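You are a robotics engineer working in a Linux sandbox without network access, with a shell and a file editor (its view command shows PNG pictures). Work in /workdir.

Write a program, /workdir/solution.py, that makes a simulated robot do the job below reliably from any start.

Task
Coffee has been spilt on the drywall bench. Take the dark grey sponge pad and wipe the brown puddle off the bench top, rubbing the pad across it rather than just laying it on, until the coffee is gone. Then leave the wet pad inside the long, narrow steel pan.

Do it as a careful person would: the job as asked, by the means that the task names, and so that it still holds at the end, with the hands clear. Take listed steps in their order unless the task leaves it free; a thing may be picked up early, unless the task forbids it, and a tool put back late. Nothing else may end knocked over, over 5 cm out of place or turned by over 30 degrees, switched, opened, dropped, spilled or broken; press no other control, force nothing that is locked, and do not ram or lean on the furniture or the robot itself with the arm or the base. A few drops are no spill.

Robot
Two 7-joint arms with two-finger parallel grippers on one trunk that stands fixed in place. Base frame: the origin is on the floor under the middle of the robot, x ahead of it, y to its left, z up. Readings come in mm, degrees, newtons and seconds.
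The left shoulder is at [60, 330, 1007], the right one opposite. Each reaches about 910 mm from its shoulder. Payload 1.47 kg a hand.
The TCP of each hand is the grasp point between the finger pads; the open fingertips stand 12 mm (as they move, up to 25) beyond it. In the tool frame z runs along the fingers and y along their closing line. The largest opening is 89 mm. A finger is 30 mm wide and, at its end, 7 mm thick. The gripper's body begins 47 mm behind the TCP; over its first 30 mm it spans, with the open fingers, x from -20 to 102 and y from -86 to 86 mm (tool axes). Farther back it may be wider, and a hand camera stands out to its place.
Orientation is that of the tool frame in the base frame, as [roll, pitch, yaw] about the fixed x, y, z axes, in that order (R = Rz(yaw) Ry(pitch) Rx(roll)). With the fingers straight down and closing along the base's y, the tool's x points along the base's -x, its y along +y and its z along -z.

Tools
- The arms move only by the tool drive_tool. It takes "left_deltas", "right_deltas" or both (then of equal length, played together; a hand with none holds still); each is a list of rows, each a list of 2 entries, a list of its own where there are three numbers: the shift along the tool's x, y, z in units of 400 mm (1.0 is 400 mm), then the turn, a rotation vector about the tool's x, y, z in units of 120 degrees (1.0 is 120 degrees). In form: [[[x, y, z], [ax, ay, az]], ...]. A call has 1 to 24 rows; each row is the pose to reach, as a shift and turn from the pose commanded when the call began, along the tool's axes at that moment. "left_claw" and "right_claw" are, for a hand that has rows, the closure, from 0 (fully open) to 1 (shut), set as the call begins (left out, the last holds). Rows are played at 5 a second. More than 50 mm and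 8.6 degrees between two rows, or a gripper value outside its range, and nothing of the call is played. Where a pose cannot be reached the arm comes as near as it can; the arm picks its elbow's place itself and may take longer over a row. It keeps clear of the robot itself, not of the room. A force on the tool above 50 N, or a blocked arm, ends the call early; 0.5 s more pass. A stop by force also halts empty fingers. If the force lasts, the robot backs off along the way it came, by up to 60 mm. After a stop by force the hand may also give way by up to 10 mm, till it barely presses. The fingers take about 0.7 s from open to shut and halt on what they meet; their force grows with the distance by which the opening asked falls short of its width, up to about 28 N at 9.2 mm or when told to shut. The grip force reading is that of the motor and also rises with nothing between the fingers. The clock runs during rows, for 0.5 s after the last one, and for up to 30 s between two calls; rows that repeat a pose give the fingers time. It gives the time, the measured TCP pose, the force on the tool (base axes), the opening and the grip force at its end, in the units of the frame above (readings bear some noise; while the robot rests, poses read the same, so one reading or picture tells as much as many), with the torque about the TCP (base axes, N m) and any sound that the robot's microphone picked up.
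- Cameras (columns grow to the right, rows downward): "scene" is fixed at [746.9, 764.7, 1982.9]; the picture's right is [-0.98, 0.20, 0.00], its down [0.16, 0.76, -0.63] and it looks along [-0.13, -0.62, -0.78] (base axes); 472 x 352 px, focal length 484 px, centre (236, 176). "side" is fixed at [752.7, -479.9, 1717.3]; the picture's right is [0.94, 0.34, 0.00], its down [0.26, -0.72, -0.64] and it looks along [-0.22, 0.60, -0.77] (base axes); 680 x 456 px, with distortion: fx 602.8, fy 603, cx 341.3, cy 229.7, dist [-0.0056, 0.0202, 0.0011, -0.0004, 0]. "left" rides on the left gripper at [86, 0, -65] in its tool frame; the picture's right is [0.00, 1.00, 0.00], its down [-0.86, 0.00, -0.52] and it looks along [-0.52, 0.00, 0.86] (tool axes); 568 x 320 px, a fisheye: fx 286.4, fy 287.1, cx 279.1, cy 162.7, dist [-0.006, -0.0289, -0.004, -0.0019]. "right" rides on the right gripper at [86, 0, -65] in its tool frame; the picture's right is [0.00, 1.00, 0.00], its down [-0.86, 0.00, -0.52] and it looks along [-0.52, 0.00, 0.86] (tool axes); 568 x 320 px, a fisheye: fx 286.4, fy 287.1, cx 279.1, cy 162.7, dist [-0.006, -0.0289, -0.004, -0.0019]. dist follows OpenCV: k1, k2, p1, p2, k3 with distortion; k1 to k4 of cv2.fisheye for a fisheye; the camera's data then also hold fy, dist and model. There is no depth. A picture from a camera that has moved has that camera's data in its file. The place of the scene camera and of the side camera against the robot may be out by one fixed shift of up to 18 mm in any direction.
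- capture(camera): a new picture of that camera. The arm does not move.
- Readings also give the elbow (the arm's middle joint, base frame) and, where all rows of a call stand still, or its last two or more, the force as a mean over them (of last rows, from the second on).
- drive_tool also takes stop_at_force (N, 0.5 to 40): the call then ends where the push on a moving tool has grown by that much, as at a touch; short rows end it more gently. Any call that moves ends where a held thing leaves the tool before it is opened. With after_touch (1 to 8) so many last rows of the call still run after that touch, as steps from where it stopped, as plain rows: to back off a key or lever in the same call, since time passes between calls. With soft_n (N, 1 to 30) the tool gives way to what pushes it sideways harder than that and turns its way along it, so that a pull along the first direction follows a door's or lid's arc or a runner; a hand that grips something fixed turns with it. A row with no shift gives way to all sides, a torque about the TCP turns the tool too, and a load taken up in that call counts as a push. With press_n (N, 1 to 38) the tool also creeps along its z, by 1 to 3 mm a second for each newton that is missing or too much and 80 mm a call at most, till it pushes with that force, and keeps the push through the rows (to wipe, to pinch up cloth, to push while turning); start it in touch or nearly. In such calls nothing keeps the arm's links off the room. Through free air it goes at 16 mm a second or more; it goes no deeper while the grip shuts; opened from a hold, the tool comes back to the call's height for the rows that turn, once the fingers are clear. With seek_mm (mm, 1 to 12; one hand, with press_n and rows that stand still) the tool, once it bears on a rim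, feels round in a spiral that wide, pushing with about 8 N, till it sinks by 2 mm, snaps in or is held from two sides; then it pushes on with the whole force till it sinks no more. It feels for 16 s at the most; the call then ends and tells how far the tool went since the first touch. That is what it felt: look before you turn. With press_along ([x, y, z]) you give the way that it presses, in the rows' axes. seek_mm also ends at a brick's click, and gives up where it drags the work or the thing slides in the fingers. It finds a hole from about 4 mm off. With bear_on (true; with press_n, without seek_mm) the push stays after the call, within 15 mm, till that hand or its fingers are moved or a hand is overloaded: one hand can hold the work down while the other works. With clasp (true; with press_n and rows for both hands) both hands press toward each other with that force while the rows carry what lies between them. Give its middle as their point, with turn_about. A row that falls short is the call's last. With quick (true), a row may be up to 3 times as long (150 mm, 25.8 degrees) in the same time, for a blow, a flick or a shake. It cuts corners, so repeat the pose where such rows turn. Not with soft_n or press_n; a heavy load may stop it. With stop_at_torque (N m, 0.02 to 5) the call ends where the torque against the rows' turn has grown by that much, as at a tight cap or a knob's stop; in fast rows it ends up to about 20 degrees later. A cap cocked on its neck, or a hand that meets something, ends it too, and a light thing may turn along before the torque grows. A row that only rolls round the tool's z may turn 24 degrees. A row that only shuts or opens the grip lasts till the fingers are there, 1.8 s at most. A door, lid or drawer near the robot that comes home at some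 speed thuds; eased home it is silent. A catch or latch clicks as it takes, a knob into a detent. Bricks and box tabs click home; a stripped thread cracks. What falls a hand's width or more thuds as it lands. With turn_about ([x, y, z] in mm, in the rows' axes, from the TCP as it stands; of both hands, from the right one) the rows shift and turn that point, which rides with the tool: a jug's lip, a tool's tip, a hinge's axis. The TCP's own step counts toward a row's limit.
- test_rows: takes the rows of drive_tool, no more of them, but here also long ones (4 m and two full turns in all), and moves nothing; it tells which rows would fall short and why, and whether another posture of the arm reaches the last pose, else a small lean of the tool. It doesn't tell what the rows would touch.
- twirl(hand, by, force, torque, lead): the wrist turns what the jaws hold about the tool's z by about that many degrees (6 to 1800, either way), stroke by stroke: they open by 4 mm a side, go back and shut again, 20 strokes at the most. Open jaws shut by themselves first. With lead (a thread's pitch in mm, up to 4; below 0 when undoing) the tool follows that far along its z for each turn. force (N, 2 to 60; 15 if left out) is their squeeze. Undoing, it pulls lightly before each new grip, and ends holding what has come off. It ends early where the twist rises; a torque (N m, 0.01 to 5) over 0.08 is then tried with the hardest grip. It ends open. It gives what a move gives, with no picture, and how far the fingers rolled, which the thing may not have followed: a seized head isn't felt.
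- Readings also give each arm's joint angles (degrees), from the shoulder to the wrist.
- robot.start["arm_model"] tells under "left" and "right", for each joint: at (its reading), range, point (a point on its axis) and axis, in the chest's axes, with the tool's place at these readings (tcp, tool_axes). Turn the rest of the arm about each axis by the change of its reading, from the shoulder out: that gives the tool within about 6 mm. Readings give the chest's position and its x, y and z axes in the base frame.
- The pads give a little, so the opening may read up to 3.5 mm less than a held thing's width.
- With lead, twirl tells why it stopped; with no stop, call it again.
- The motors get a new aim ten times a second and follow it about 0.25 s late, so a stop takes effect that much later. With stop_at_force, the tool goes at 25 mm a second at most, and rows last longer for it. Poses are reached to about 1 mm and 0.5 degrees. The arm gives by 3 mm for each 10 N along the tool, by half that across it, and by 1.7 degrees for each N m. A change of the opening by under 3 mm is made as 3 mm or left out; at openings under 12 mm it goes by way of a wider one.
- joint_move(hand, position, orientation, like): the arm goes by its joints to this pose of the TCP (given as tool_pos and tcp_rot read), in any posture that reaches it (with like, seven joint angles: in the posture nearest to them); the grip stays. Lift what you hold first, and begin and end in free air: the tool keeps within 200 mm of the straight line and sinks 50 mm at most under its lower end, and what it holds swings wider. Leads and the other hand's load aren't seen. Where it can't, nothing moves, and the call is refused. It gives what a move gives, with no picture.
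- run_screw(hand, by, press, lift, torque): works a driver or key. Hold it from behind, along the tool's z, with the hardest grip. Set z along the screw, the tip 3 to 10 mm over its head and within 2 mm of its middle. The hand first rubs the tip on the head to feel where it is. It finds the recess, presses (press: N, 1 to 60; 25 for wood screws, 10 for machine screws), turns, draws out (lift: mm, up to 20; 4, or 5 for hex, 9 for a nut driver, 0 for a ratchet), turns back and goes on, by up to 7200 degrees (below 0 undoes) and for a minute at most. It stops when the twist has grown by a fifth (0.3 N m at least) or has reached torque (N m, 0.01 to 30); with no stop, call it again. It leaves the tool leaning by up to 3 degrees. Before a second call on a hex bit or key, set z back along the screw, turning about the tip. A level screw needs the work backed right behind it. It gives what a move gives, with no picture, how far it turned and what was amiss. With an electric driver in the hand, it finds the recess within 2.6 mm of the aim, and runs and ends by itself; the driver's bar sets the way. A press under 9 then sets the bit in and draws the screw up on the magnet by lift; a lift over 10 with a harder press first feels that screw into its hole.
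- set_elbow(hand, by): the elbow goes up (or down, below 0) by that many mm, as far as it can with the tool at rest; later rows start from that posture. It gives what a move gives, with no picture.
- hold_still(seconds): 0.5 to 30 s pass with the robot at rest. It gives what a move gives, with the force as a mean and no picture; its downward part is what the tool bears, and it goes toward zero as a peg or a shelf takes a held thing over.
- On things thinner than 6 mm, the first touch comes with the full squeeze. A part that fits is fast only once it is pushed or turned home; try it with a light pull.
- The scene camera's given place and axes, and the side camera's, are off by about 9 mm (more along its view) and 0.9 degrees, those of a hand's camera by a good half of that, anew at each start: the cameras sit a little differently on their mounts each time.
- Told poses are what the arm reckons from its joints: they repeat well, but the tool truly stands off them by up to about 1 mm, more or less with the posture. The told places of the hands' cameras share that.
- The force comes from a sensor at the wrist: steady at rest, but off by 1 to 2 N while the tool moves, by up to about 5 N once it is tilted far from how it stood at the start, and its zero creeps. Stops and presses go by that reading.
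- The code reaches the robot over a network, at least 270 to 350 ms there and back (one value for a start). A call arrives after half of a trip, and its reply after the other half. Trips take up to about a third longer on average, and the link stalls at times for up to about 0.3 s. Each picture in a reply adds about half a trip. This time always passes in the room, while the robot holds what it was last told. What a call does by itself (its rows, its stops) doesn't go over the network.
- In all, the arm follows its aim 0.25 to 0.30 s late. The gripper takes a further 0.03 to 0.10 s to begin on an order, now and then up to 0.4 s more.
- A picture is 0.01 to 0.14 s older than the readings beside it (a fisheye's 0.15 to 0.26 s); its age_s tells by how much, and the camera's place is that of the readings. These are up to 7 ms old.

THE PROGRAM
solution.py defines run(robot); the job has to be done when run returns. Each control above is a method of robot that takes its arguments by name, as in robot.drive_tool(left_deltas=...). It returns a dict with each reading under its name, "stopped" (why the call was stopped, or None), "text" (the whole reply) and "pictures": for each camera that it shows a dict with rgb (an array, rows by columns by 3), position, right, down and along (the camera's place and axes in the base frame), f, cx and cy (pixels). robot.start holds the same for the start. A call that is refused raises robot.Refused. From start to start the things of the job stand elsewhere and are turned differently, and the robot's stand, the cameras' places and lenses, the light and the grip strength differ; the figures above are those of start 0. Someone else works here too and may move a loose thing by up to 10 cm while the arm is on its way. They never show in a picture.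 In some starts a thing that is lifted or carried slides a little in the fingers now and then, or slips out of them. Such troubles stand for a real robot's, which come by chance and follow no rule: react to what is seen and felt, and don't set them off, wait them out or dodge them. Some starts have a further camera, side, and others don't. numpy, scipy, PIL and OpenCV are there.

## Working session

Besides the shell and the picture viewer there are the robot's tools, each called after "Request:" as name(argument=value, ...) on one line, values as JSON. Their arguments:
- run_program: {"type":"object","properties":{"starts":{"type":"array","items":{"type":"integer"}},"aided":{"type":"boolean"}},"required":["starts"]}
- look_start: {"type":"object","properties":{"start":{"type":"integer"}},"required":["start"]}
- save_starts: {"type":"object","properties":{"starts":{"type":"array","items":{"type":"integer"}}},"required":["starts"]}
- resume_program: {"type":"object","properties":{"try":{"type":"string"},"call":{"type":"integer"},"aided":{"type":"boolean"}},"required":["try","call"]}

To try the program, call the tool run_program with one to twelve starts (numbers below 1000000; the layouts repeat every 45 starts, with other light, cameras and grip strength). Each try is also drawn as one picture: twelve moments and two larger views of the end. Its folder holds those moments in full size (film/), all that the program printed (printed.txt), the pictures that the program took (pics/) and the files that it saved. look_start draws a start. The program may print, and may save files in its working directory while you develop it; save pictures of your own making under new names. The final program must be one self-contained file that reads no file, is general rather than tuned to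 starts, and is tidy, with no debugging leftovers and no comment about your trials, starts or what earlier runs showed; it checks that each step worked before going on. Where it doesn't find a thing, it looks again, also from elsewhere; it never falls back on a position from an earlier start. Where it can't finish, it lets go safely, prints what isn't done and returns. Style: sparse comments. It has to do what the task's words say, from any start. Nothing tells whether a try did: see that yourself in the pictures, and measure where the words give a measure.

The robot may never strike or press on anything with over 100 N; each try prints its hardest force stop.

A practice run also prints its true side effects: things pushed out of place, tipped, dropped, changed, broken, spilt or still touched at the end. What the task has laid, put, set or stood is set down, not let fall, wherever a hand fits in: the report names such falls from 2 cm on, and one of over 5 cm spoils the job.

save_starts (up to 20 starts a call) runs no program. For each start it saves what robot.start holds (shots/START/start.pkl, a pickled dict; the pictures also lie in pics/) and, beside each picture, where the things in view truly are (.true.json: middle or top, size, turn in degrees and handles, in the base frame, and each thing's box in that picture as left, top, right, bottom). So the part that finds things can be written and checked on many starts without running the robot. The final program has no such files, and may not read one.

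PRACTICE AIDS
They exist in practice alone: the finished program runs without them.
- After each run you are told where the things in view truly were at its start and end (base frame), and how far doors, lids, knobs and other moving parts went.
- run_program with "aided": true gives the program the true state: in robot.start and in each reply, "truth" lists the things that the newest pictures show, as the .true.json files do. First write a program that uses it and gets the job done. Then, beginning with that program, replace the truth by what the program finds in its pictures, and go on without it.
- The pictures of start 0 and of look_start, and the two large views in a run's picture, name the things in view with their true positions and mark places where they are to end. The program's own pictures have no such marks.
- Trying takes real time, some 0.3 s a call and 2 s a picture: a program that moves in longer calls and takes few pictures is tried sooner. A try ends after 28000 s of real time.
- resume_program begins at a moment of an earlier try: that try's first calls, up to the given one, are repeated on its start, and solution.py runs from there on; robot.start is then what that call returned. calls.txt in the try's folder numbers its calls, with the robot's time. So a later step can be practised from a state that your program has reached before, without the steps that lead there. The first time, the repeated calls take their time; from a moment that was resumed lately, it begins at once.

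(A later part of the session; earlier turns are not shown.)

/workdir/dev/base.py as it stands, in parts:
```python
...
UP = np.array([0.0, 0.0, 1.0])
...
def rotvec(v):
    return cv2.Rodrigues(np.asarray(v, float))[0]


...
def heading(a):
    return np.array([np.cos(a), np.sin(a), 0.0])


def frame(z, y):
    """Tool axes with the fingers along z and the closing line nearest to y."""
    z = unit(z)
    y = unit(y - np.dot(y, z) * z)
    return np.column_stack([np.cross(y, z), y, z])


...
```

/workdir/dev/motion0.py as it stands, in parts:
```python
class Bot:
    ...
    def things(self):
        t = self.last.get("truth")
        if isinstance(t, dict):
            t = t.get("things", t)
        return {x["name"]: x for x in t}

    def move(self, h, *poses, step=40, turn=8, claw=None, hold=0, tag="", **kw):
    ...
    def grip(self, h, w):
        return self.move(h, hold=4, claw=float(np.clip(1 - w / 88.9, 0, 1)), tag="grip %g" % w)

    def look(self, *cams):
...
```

View /workdir/runs/003_start5/film.png

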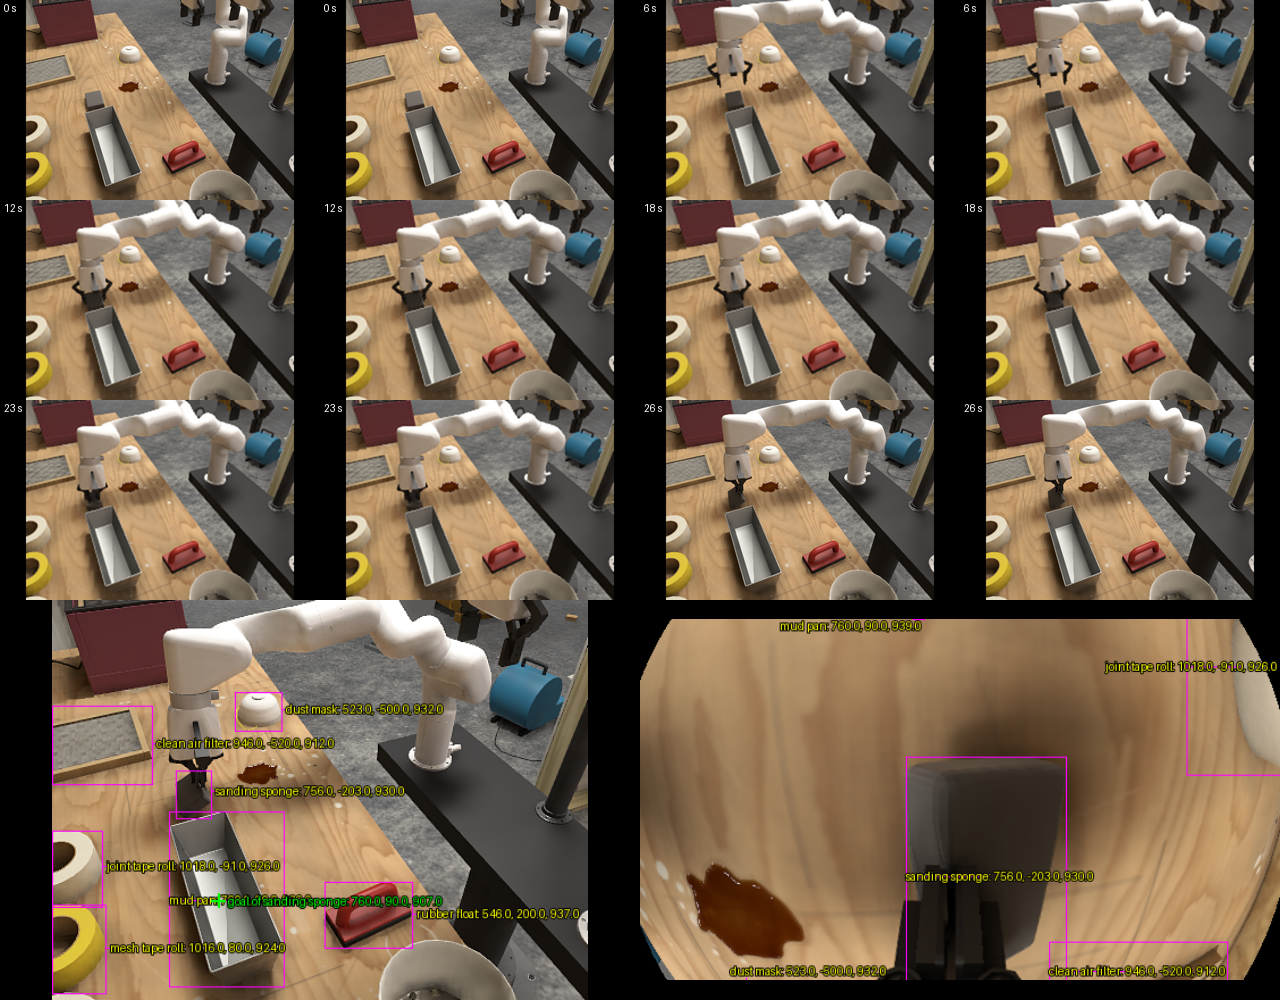

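```bash
cd /workdir; cat > dev/mont.py <<'E'
import sys,glob,cv2,numpy as np,os
d=sys.argv[1]; pat=sys.argv[2] if len(sys.argv)>2 else '*'
cols=int(sys.argv[3]) if len(sys.argv)>3 else 3
W=int(sys.argv[4]) if len(sys.argv)>4 else 620
fs=[]
for p in pat.split(','): fs+=glob.glob(f'{d}/{p}.png')
fs=sorted(set(fs))
ims=[]
for f in fs:
    im=cv2.imread(f); im=cv2.resize(im,(W,int(W*im.shape[0]/im.shape[1])),interpolation=cv2.INTER_CUBIC)
    cv2.putText(im,os.path.basename(f)[:-4],(5,20),0,0.6,(0,255,0),2); ims.append(im)
rows=[]
for i in range(0,len(ims),cols):
    g=ims[i:i+cols]; H=max(x.shape[0] for x in g)
    r=np.zeros((H,W*cols,3),np.uint8)
    for k,x in enumerate(g): r[:x.shape[0],k*W:(k+1)*W]=x
    rows.append(r)
cv2.imwrite('/workdir/dev/m.png',np.vstack(rows))
E
python3 dev/mont.py runs/003_start5/pics '004*,006*,007*,016*,017*,02*' 2 900
```

```text
(no output)
```

View /workdir/dev/m.png

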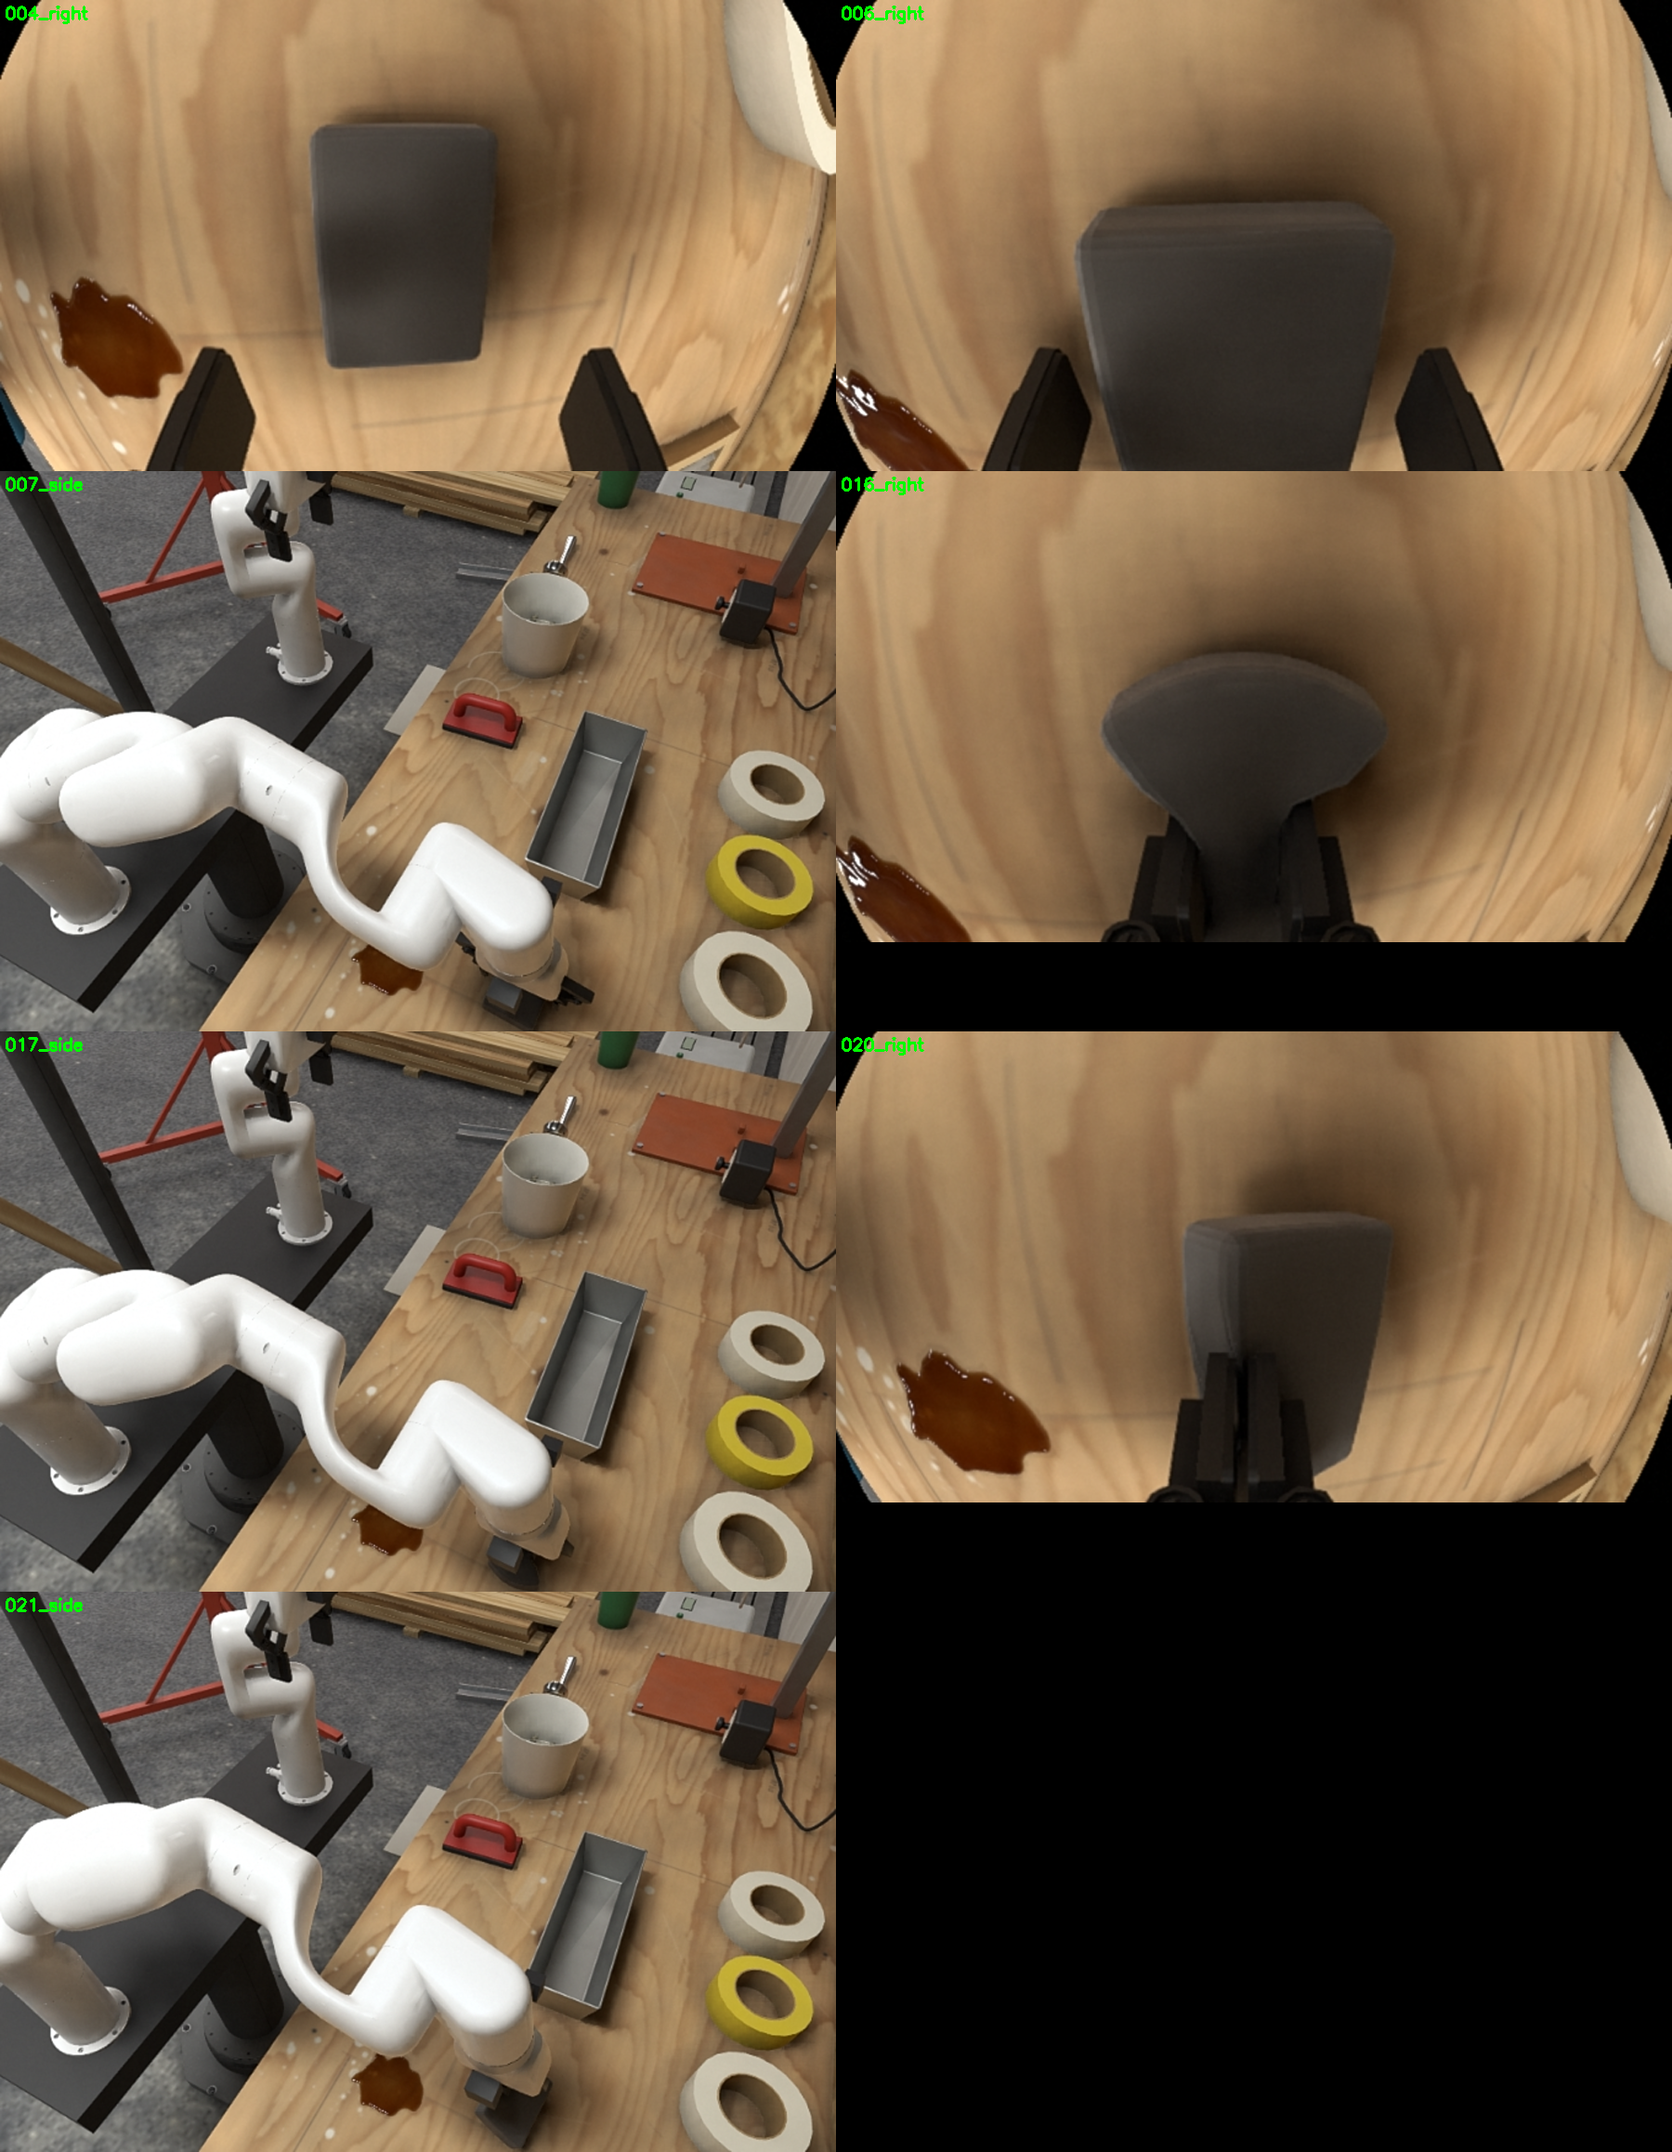

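```bash
cd /workdir; cat > dev/cam.py <<'E'

class Picture:
    def __init__(self, data):
        self.rgb = np.asarray(data["rgb"])[:, :, :3].astype(np.uint8)
        self.pos = np.array(data["position"], float)
        self.R = np.array([data["right"], data["down"], data["along"]], float)
        self.f = np.array([data["f"], data.get("fy", data["f"])], float)
        self.c = np.array([data["cx"], data["cy"]], float)
        self.fisheye = data.get("model") == "fisheye"
        self.k = np.array(data.get("dist", [0, 0, 0, 0, 0]), float)

    def project(self, P):
        q = (np.asarray(P, float) - self.pos) @ self.R.T
        k = self.k
        if self.fisheye:
            r = np.hypot(q[..., 0], q[..., 1]) + 1e-9
            t = np.minimum(np.arctan2(r, q[..., 2]), 1.25)
            u = q[..., :2] * (t * (1 + t**2 * (k[0] + t**2 * (k[1] + t**2 * (k[2] + t**2 * k[3])))) / r)[..., None]
            u[t > 1.15] = -9
        else:
            u = q[..., :2] / np.maximum(q[..., 2:], 1)
            far = (np.abs(u) > 1).any(-1)
            x, y = u[..., 0], u[..., 1]
            s = x * x + y * y
            g = 1 + s * (k[0] + s * (k[1] + s * k[4]))
            u = np.stack([x * g + 2 * k[2] * x * y + k[3] * (s + 2 * x * x), y * g + 2 * k[3] * x * y + k[2] * (s + 2 * y * y)], -1)
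            u[far] = -9
        return u * self.f + self.c

    def plan(self, xs, ys, z):
        X, Y = np.meshgrid(xs, ys, indexing="ij")
        uv = self.project(np.stack([X, Y, np.full_like(X, z, float)], -1)).astype(np.float32)
        return cv2.remap(self.rgb, uv[..., 0], uv[..., 1], cv2.INTER_LINEAR)
E
cat > dev/top.py <<'E'
import pickle,sys
exec(open('/workdir/dev/base.py').read()); exec(open('/workdir/dev/cam.py').read())
ims=[]
for i in range(30):
    s=pickle.load(open(f'/workdir/shots/{i}/start.pkl','rb'))
    p=Picture(s['pictures']['right'])
    xs=np.arange(400,900,1.);ys=np.arange(-450,50,1.)
    im=p.plan(xs,ys,900).astype(float)
    m=(im[...,0]>1.7*im[...,1])&(im[...,0]>40)&(im[...,1]>1.3*im[...,2])
    n,l,st,ce=cv2.connectedComponentsWithStats(m.astype(np.uint8))
    if n>1:
        k=1+np.argmax(st[1:,4]); print(i,'x',400+ce[k][1].round(),'y',-450+ce[k][0].round(),'dy,dx,area',st[k,2:], im[l==k].mean(0).round())
    else: print(i,None)
E
python3 dev/top.py
```

```text
0 x 607.0 y -152.0 dy,dx,area [  76   90 4561] [64. 30.  7.]
1 x 606.0 y -204.0 dy,dx,area [  76   91 4607] [93. 46. 12.]
2 x 643.0 y -150.0 dy,dx,area [  75   89 4501] [81. 37.  9.]
3 x 595.0 y -206.0 dy,dx,area [  74   87 4267] [65. 33. 12.]
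4 x 651.0 y -252.0 dy,dx,area [  79   93 4925] [85. 41. 14.]
5 x 610.0 y -254.0 dy,dx,area [  79   95 5106] [85. 39. 10.]
6 x 591.0 y -153.0 dy,dx,area [  79   92 4878] [81. 37.  9.]
7 x 600.0 y -208.0 dy,dx,area [  78   92 4851] [107.  49.  12.]
8 x 641.0 y -199.0 dy,dx,area [  70   77 3763] [90. 47. 16.]
9 x 594.0 y -196.0 dy,dx,area [  75   89 4548] [98. 46. 16.]
10 x 603.0 y -201.0 dy,dx,area [  79   93 4974] [92. 43. 10.]
11 x 602.0 y -206.0 dy,dx,area [  79   94 4947] [92. 43. 10.]
12 x 597.0 y -202.0 dy,dx,area [  78   94 5042] [95. 39.  9.]
13 x 604.0 y -195.0 dy,dx,area [  77   92 4695] [73. 36.  8.]
14 x 643.0 y -145.0 dy,dx,area [  79   95 5088] [106.  46.  13.]
15 x 593.0 y -156.0 dy,dx,area [  75   91 4579] [88. 43. 13.]
16 x 599.0 y -149.0 dy,dx,area [  78   92 4728] [86. 42. 13.]
17 x 602.0 y -240.0 dy,dx,area [  76   90 4669] [79. 39. 11.]
18 x 607.0 y -150.0 dy,dx,area [  79   94 5036] [80. 37.  9.]
19 x 597.0 y -150.0 dy,dx,area [  77   92 4771] [98. 48. 13.]
20 x 589.0 y -253.0 dy,dx,area [  74   88 4417] [78. 36.  8.]
21 x 599.0 y -195.0 dy,dx,area [  77   91 4702] [107.  53.  16.]
22 x 596.0 y -253.0 dy,dx,area [  76   90 4604] [102.  53.  20.]
23 x 586.0 y -256.0 dy,dx,area [  75   88 4338] [103.  49.  15.]
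24 x 652.0 y -198.0 dy,dx,area [  78   92 4784] [109.  50.  11.]
25 x 608.0 y -203.0 dy,dx,area [  77   92 4749] [85. 40.  8.]
26 x 607.0 y -196.0 dy,dx,area [  79   93 4981] [92. 44. 11.]
27 x 604.0 y -198.0 dy,dx,area [  78   92 4863] [90. 43. 11.]
28 x 666.0 y -249.0 dy,dx,area [  80   96 5059] [88. 41. 10.]
29 x 643.0 y -200.0 dy,dx,area [  75   90 4539] [104.  49.  14.]
```

```bash
cd /workdir; cat > dev/e2.py <<'E'

def run(robot):
    b = Bot(robot)
    h = "right"
    c = np.array(b.things()["sanding sponge"]["centre"])
    R = rotvec([0, -np.radians(7), 0]) @ rotvec([np.radians(0), 0, 0]) @ frame([0, 0, -1], heading(np.radians(-2)))
    r = b.move(h, ([600, -200, 1100], R), (c + [0, 0, 14] - 70 * R[:, 2], R))
    b.move(h, (c + [0, 0, 14], R), step=20)
    b.grip(h, 50)
    b.look("right")
    b.move(h, (c + [-30, 0, 60], R), step=20)
    b.look("right", "scene")
    s = np.array([600., -252, 0])
    b.move(h, (s + [60, 0, 970], R), hold=3)
    b.look("right")
    for z in (935, 931, 928, 925, 922):
        b.move(h, (s + [75, 0, z], R), step=10, hold=3)
    b.look("right", "scene")
    z = 924
    b.move(h, (s + [-60, 0, z], R), step=12, hold=3)
    b.look("right", "scene")
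    b.move(h, (s + [-60, 0, z + 80], R), step=20, hold=1)
    b.look("right", "scene")
    b.move(h, (s + [-60, 0, z], R), step=20, hold=1)
    b.move(h, (s + [60, 0, z], R), (s + [-50, 0, z], R), (s + [60, 0, z], R), step=16)
    b.look("right", "scene")
    b.move(h, (s + [90, 0, z + 80], R), step=20, hold=1)
    b.look("right", "scene")
E
cat dev/base.py dev/cam.py dev/motion0.py dev/e2.py > solution.py
```

```text
(no output)
```

Request:
run_program(starts=[5], aided=true)

```text
start 5: the program ran to its end; ended at 44 s after 29 calls; force stops 0; side effects: sanding sponge is still touched; picture: runs/004_start5/film.png
truly, at the start (base frame, mm): sanding sponge middle [766.0, -200.0, 913.0]; mud pan middle [760.0, 90.0, 939.0], turned 91.0 degrees; rubber float middle [546.0, 200.0, 937.0], turned 5.0 degrees; dust mask middle [523.0, -500.0, 932.0], turned -90.0 degrees
truly, at the end (base frame, mm): sanding sponge middle [693.0, -251.0, 985.0]; mud pan middle [760.0, 90.0, 939.0], turned 91.0 degrees; dust mask middle [523.0, -500.0, 932.0], turned -90.0 degrees; joint tape roll middle [1018.0, -91.0, 926.0], turned -90.0 degrees; clean air filter middle [946.0, -520.0, 912.0], turned -87.0 degrees; rubber float middle [546.0, 200.0, 937.0], turned 5.0 degrees
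.9, -0.2, 87.9] cmd [ 675. -252.  925.] F [0.1, -0.3, 4.1] w 52.0 g 5.7 stop None []
 t 23.3 right [675.9, -251.8, 926.0] [172.9, -0.2, 87.9] cmd [ 675. -252.  922.] F [-0.3, -0.1, 7.1] w 52.4 g 7.0 stop None []
    {'name': 'sanding sponge', 'centre': [678.0, -251.0, 913.0], 'corners': [[648.0, -203.0, 911.0], [644.0, -297.0, 914.0], [709.0, -300.0, 914.0], [713.0, -206.0, 915.0]], 'top_z': 926.0}
    {'name': 'mud pan', 'centre': [760.0, 90.0, 939.0], 'size': [310.0, 105.0, 78.0], 'yaw': 91.0, 'tilt': 0, 'foot_top_z': [900.0, 978.0]}
 t 28.2 right [542.0, -251.4, 926.2] [172.6, -0.2, 88.0] cmd [ 540. -252.  924.] F [2.9, -0.5, 4.8] w 52.0 g 5.1 stop None []
    {'name': 'sanding sponge', 'centre': [546.0, -251.0, 913.0], 'corners': [[515.0, -203.0, 911.0], [512.0, -298.0, 914.0], [576.0, -300.0, 915.0], [580.0, -206.0, 915.0]], 'top_z': 927.0}
    {'name': 'mud pan', 'centre': [760.0, 90.0, 939.0], 'size': [310.0, 105.0, 78.0], 'yaw': 91.0, 'tilt': 0, 'foot_top_z': [900.0, 978.0]}
 t 31.2 right [540.2, -251.6, 1003.8] [173.1, -0.2, 87.9] cmd [ 540. -252. 1004.] F [-0.3, -0.7, -0.2] w 51.7 g 4.3 stop None []
    {'name': 'sanding sponge', 'centre': [543.0, -252.0, 985.0], 'corners': [[513.0, -203.0, 985.0], [509.0, -298.0, 987.0], [574.0, -300.0, 985.0], [578.0, -206.0, 986.0]], 'top_z': 1000.0}
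    {'name': 'mud pan', 'centre': [760.0, 90.0, 939.0], 'size': [310.0, 105.0, 78.0], 'yaw': 91.0, 'tilt': 0, 'foot_top_z': [900.0, 978.0]}
 t 34.1 right [540.6, -252.3, 926.4] [172.8, -0.2, 87.9] cmd [ 540. -252.  924.] F [-0.2, -0.4, 4.7] w 52.0 g 5.6 stop None []
 t 39.4 right [659.4, -252.6, 926.0] [173.2, -0.1, 87.8] cmd [ 660. -252.  924.] F [-3.7, -0.3, 5.2] w 52.0 g 6.0 stop None []
    {'name': 'sanding sponge', 'centre': [661.0, -252.0, 913.0], 'corners': [[630.0, -204.0, 912.0], [626.0, -298.0, 914.0], [691.0, -301.0, 914.0], [695.0, -207.0, 914.0]], 'top_z': 928.0}
    {'name': 'mud pan', 'centre': [760.0, 90.0, 939.0], 'size': [310.0, 105.0, 78.0], 'yaw': 91.0, 'tilt': 0, 'foot_top_z': [900.0, 978.0]}
 t 42.5 right [690.1, -251.3, 1003.8] [173.1, -0.2, 87.9] cmd [ 690. -252. 1004.] F [0.0, -0.1, 0.1] w 51.7 g 5.3 stop None []
    {'name': 'sanding sponge', 'centre': [693.0, -251.0, 985.0], 'corners': [[662.0, -203.0, 985.0], [659.0, -298.0, 988.0], [724.0, -300.0, 986.0], [727.0, -206.0, 986.0]], 'top_z': 1000.0}
    {'name': 'mud pan', 'centre': [760.0, 90.0, 939.0], 'size': [310.0, 105.0, 78.0], 'yaw': 91.0, 'tilt': 0, 'foot_top_z': [900.0, 978.0]}
```

```bash
cd /workdir; grep -v "mud pan" runs/004_start5/printed.txt | cut -c1-220 | head -18; python3 dev/mont.py runs/004_start5/pics '0[12345]*,00[1-9]*' 4 480
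```

```text
 t 4.5 right [757.6, -200.3, 996.5] [173.1, -0.2, 87.9] cmd [ 757.5 -200.   996.5] F [-0.1, -0.3, 0.3] w 88.7 g 0.1 stop None []
 t 6.2 right [766.3, -200.3, 926.8] [173.1, -0.2, 87.9] cmd [ 766. -200.  927.] F [-0.2, -0.6, 0.7] w 88.7 g 0.1 stop None []
grip 50 t 8.3 right [766.6, -200.2, 928.1] [172.9, -0.2, 87.9] cmd [ 766. -200.  927.] F [0.3, -0.4, 2.8] w 52.0 g 5.5 stop None []
    {'name': 'sanding sponge', 'centre': [769.0, -200.0, 913.0], 'corners': [[739.0, -151.0, 911.0], [735.0, -246.0, 914.0], [800.0, -249.0, 915.0], [804.0, -154.0, 915.0]], 'top_z': 926.0}
 t 10.5 right [736.2, -199.6, 973.7] [173.0, -0.2, 87.9] cmd [ 736. -200.  973.] F [-0.2, -0.4, 0.1] w 51.7 g 4.8 stop None []
    {'name': 'sanding sponge', 'centre': [739.0, -200.0, 955.0], 'corners': [[708.0, -151.0, 954.0], [705.0, -246.0, 957.0], [770.0, -248.0, 955.0], [773.0, -154.0, 955.0]], 'top_z': 969.0}
 t 13.6 right [660.0, -251.8, 969.1] [173.1, -0.2, 87.9] cmd [ 660. -252.  970.] F [-0.1, -0.2, 0.0] w 51.7 g 4.4 stop None []
    {'name': 'sanding sponge', 'centre': [663.0, -252.0, 951.0], 'corners': [[632.0, -203.0, 951.0], [629.0, -298.0, 953.0], [694.0, -300.0, 951.0], [697.0, -206.0, 952.0]], 'top_z': 965.0}
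 t 16.4 right [674.7, -251.8, 934.7] [173.1, -0.2, 87.9] cmd [ 675. -252.  935.] F [-0.3, -0.3, 0.2] w 51.7 g 4.5 stop None []
 t 18.1 right [675.1, -251.8, 931.2] [173.0, -0.2, 87.9] cmd [ 675. -252.  931.] F [-0.1, -0.1, 0.7] w 51.7 g 5.5 stop None []
 t 19.9 right [675.1, -251.3, 928.8] [173.0, -0.2, 87.9] cmd [ 675. -252.  928.] F [0.4, -0.1, 2.1] w 52.0 g 5.2 stop None []
 t 21.6 right [675.6, -251.7, 927.0] [172.9, -0.2, 87.9] cmd [ 675. -252.  925.] F [0.1, -0.3, 4.1] w 52.0 g 5.7 stop None []
 t 23.3 right [675.9, -251.8, 926.0] [172.9, -0.2, 87.9] cmd [ 675. -252.  922.] F [-0.3, -0.1, 7.1] w 52.4 g 7.0 stop None []
    {'name': 'sanding sponge', 'centre': [678.0, -251.0, 913.0], 'corners': [[648.0, -203.0, 911.0], [644.0, -297.0, 914.0], [709.0, -300.0, 914.0], [713.0, -206.0, 915.0]], 'top_z': 926.0}
 t 28.2 right [542.0, -251.4, 926.2] [172.6, -0.2, 88.0] cmd [ 540. -252.  924.] F [2.9, -0.5, 4.8] w 52.0 g 5.1 stop None []
    {'name': 'sanding sponge', 'centre': [546.0, -251.0, 913.0], 'corners': [[515.0, -203.0, 911.0], [512.0, -298.0, 914.0], [576.0, -300.0, 915.0], [580.0, -206.0, 915.0]], 'top_z': 927.0}
 t 31.2 right [540.2, -251.6, 1003.8] [173.1, -0.2, 87.9] cmd [ 540. -252. 1004.] F [-0.3, -0.7, -0.2] w 51.7 g 4.3 stop None []
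    {'name': 'sanding sponge', 'centre': [543.0, -252.0, 985.0], 'corners': [[513.0, -203.0, 985.0], [509.0, -298.0, 987.0], [574.0, -300.0, 985.0], [578.0, -206.0, 986.0]], 'top_z': 1000.0}
```

View /workdir/dev/m.png

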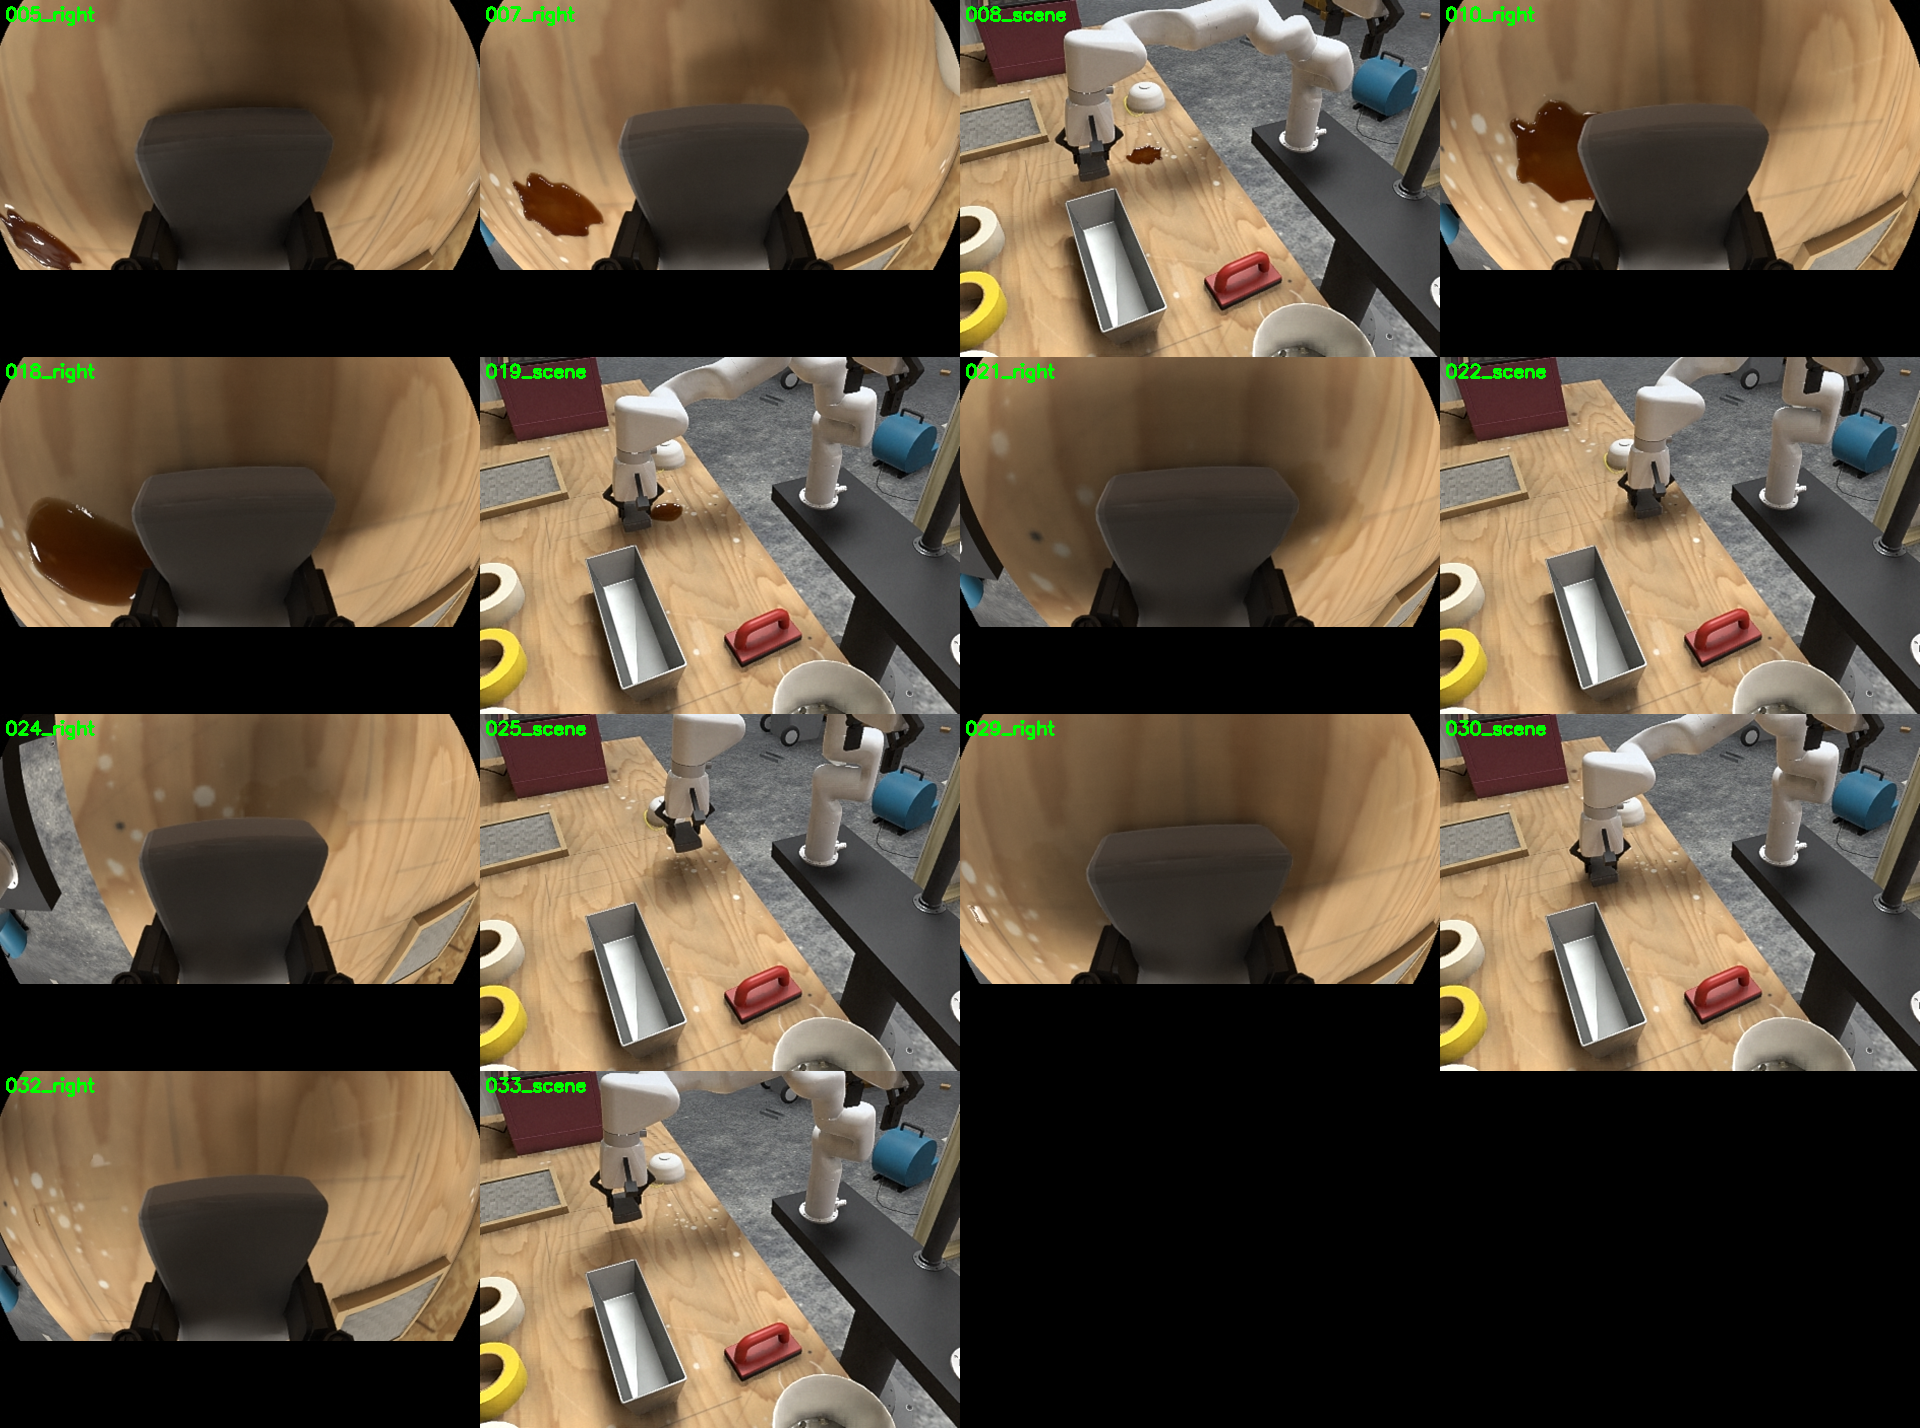

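```bash
cd /workdir; python3 - <<'E'
import cv2,numpy as np
d='runs/004_start5/pics/'
a=[cv2.resize(cv2.imread(d+f)[y:y+160,x:x+200],None,fx=3,fy=3,interpolation=cv2.INTER_CUBIC) for f,x,y in (('029_right.png',0,150),('032_right.png',0,90),('024_right.png',330,100),('025_scene.png',110,70),('033_scene.png',110,70),('000_scene.png',110,70))]
cv2.imwrite('dev/m.png',np.vstack([np.hstack(a[:3]),np.hstack(a[3:])]))
E
```

```text
(no output)
```

View /workdir/dev/m.png

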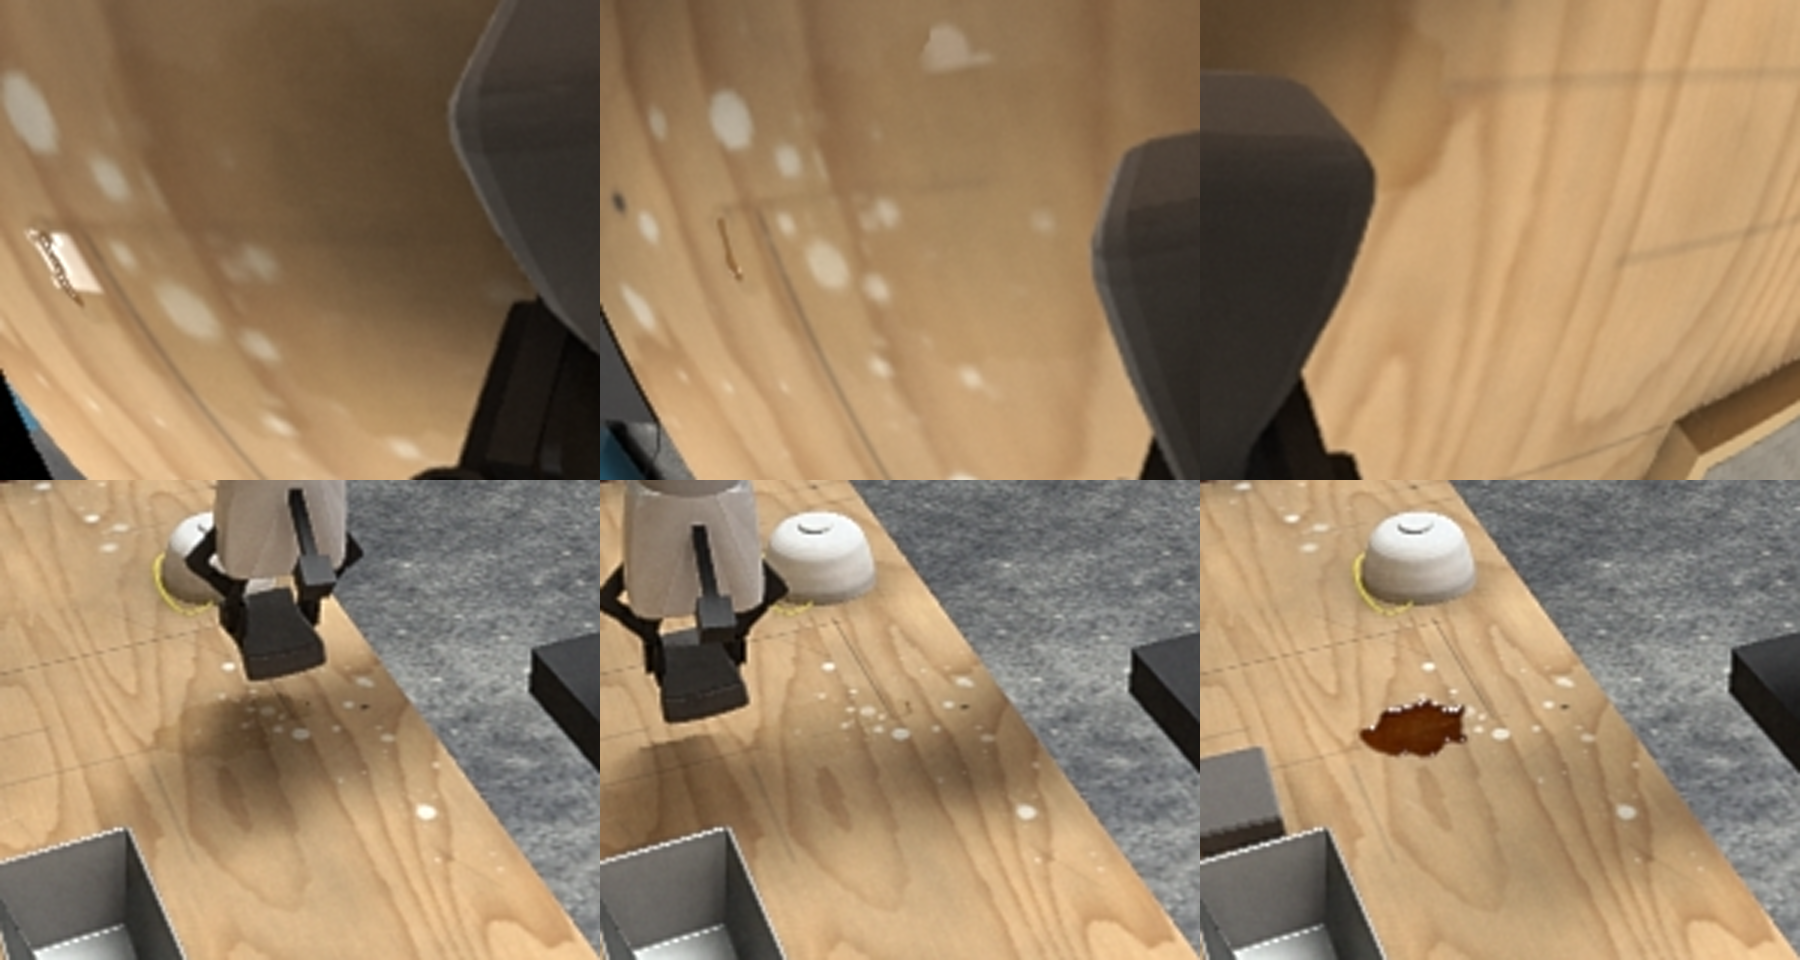

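```bash
cd /workdir; cat > dev/e3.py <<'E'

def run(robot):
    b = Bot(robot)
    h = "right"
    t = b.things()["mud pan"]
    c = np.array(t["centre"]); c[2] = 0
    a = heading(np.radians(t["yaw"]))
    a *= np.sign(a[0])
    n = np.cross(UP, a)
    R = frame([0, 0, -1], n)
    b.move(h, (c + [0, 0, 1120], R))
    b.look("right")
    b.move(h, (c + [0, 0, 1040] + 60 * a, R))
    b.look("right")
    p = c - 10 * a
    for w in (30, 45, 55, 70):
        b.move(h, (p + [0, 0, 1000], R), claw=1 - w / 88.9, hold=2)
        b.move(h, (p + [0, 0, 915], R), step=5, stop_at_force=4, tag="probe %d" % w)
        b.look("right", "scene", "side")
    b.move(h, (p + [0, 0, 1030], R))
E
cat dev/base.py dev/cam.py dev/motion0.py dev/e3.py > solution.py
```

```text
(no output)
```

Request:
run_program(starts=[17], aided=true)

```text
start 17: the program ran to its end; ended at 34 s after 25 calls; force stops 0; side effects: none; picture: runs/005_start17/film.png
truly, at the start (base frame, mm): sanding sponge middle [766.0, -200.0, 913.0]; mud pan middle [631.0, 2.0, 939.0], turned -14.0 degrees; rubber float middle [546.0, 200.0, 937.0], turned 5.0 degrees
truly, at the end (base frame, mm): sanding sponge middle [766.0, -200.0, 913.0]; mud pan middle [719.0, -16.0, 939.0], turned -12.0 degrees; rubber float middle [546.0, 200.0, 937.0], turned 5.0 degrees; mesh tape roll middle [1016.0, 80.0, 924.0], turned -90.0 degrees; joint tape roll middle [1018.0, -91.0, 926.0], turned -90.0 degrees; joint compound tub middle [566.0, 420.0, 970.0], turned -90.0 degrees
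ne, as far along as the tool got []
   TEXT  topped in row 13 (right hand): the force on the tool changed by as much as was asked; the commanded pose now lies on the row's line, as far along as the tool got
    {'name': 'sanding sponge', 'centre': [766.0, -200.0, 913.0], 'corners': [[736.0, -150.0, 912.0], [732.0, -247.0, 915.0], [796.0, -250.0, 915.0], [800.0, -153.0, 915.0]], 'top_z': 926.0}
    {'name': 'mud pan', 'centre': [721.0, -15.0, 939.0], 'size': [310.0, 105.0, 78.0], 'yaw': -12.0, 'tilt': 0, 'foot_top_z': [900.0, 978.0]}
 t 22.0 right [620.9, 3.7, 999.9] [179.7, -0.2, 165.6] cmd [ 621.3    4.4 1000. ] F [0.2, 0.0, 0.0] w 54.7 g 0.1 stop None []
probe 55 t 25.5 right [620.9, 4.7, 951.9] [179.8, -0.2, 165.6] cmd [621.3   4.4 915. ] F [-0.2, 0.0, 0.4] w 54.5 g 0.1 stop stopped in row 12 (right hand): the force on the tool changed by as much as was asked; the commanded pose now lies on the row's line, as far along as the tool got []
   TEXT  topped in row 12 (right hand): the force on the tool changed by as much as was asked; the commanded pose now lies on the row's line, as far along as the tool got
    {'name': 'sanding sponge', 'centre': [766.0, -200.0, 913.0], 'corners': [[736.0, -150.0, 912.0], [732.0, -247.0, 915.0], [796.0, -250.0, 915.0], [800.0, -153.0, 915.0]], 'top_z': 926.0}
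    {'name': 'mud pan', 'centre': [721.0, -16.0, 939.0], 'size': [310.0, 105.0, 78.0], 'yaw': -12.0, 'tilt': 0, 'foot_top_z': [900.0, 978.0]}
 t 28.9 right [621.0, 4.0, 999.8] [180.0, 0.1, 166.1] cmd [ 621.3    4.4 1000. ] F [0.3, -0.1, 0.0] w 70.4 g 0.1 stop None []
probe 70 t 30.9 right [621.7, 3.8, 988.8] [-179.9, 0.1, 166.1] cmd [621.3   4.4 915. ] F [0.2, 0.0, 0.5] w 70.4 g 0.1 stop stopped in row 5 (right hand): the force on the tool changed by as much as was asked; the commanded pose now lies on the row's line, as far along as the tool got []
   TEXT  topped in row 5 (right hand): the force on the tool changed by as much as was asked; the commanded pose now lies on the row's line, as far along as the tool got
    {'name': 'sanding sponge', 'centre': [766.0, -200.0, 913.0], 'corners': [[736.0, -150.0, 912.0], [732.0, -247.0, 915.0], [796.0, -250.0, 915.0], [800.0, -153.0, 915.0]], 'top_z': 926.0}
    {'name': 'mud pan', 'centre': [719.0, -16.0, 939.0], 'size': [310.0, 105.0, 78.0], 'yaw': -12.0, 'tilt': 0, 'foot_top_z': [900.0, 978.0]}
 t 34.0 right [620.9, 4.3, 1029.2] [180.0, 0.1, 166.1] cmd [ 621.3    4.4 1030. ] F [0.1, 0.0, 0.8] w 70.4 g 0.1 stop None []
```

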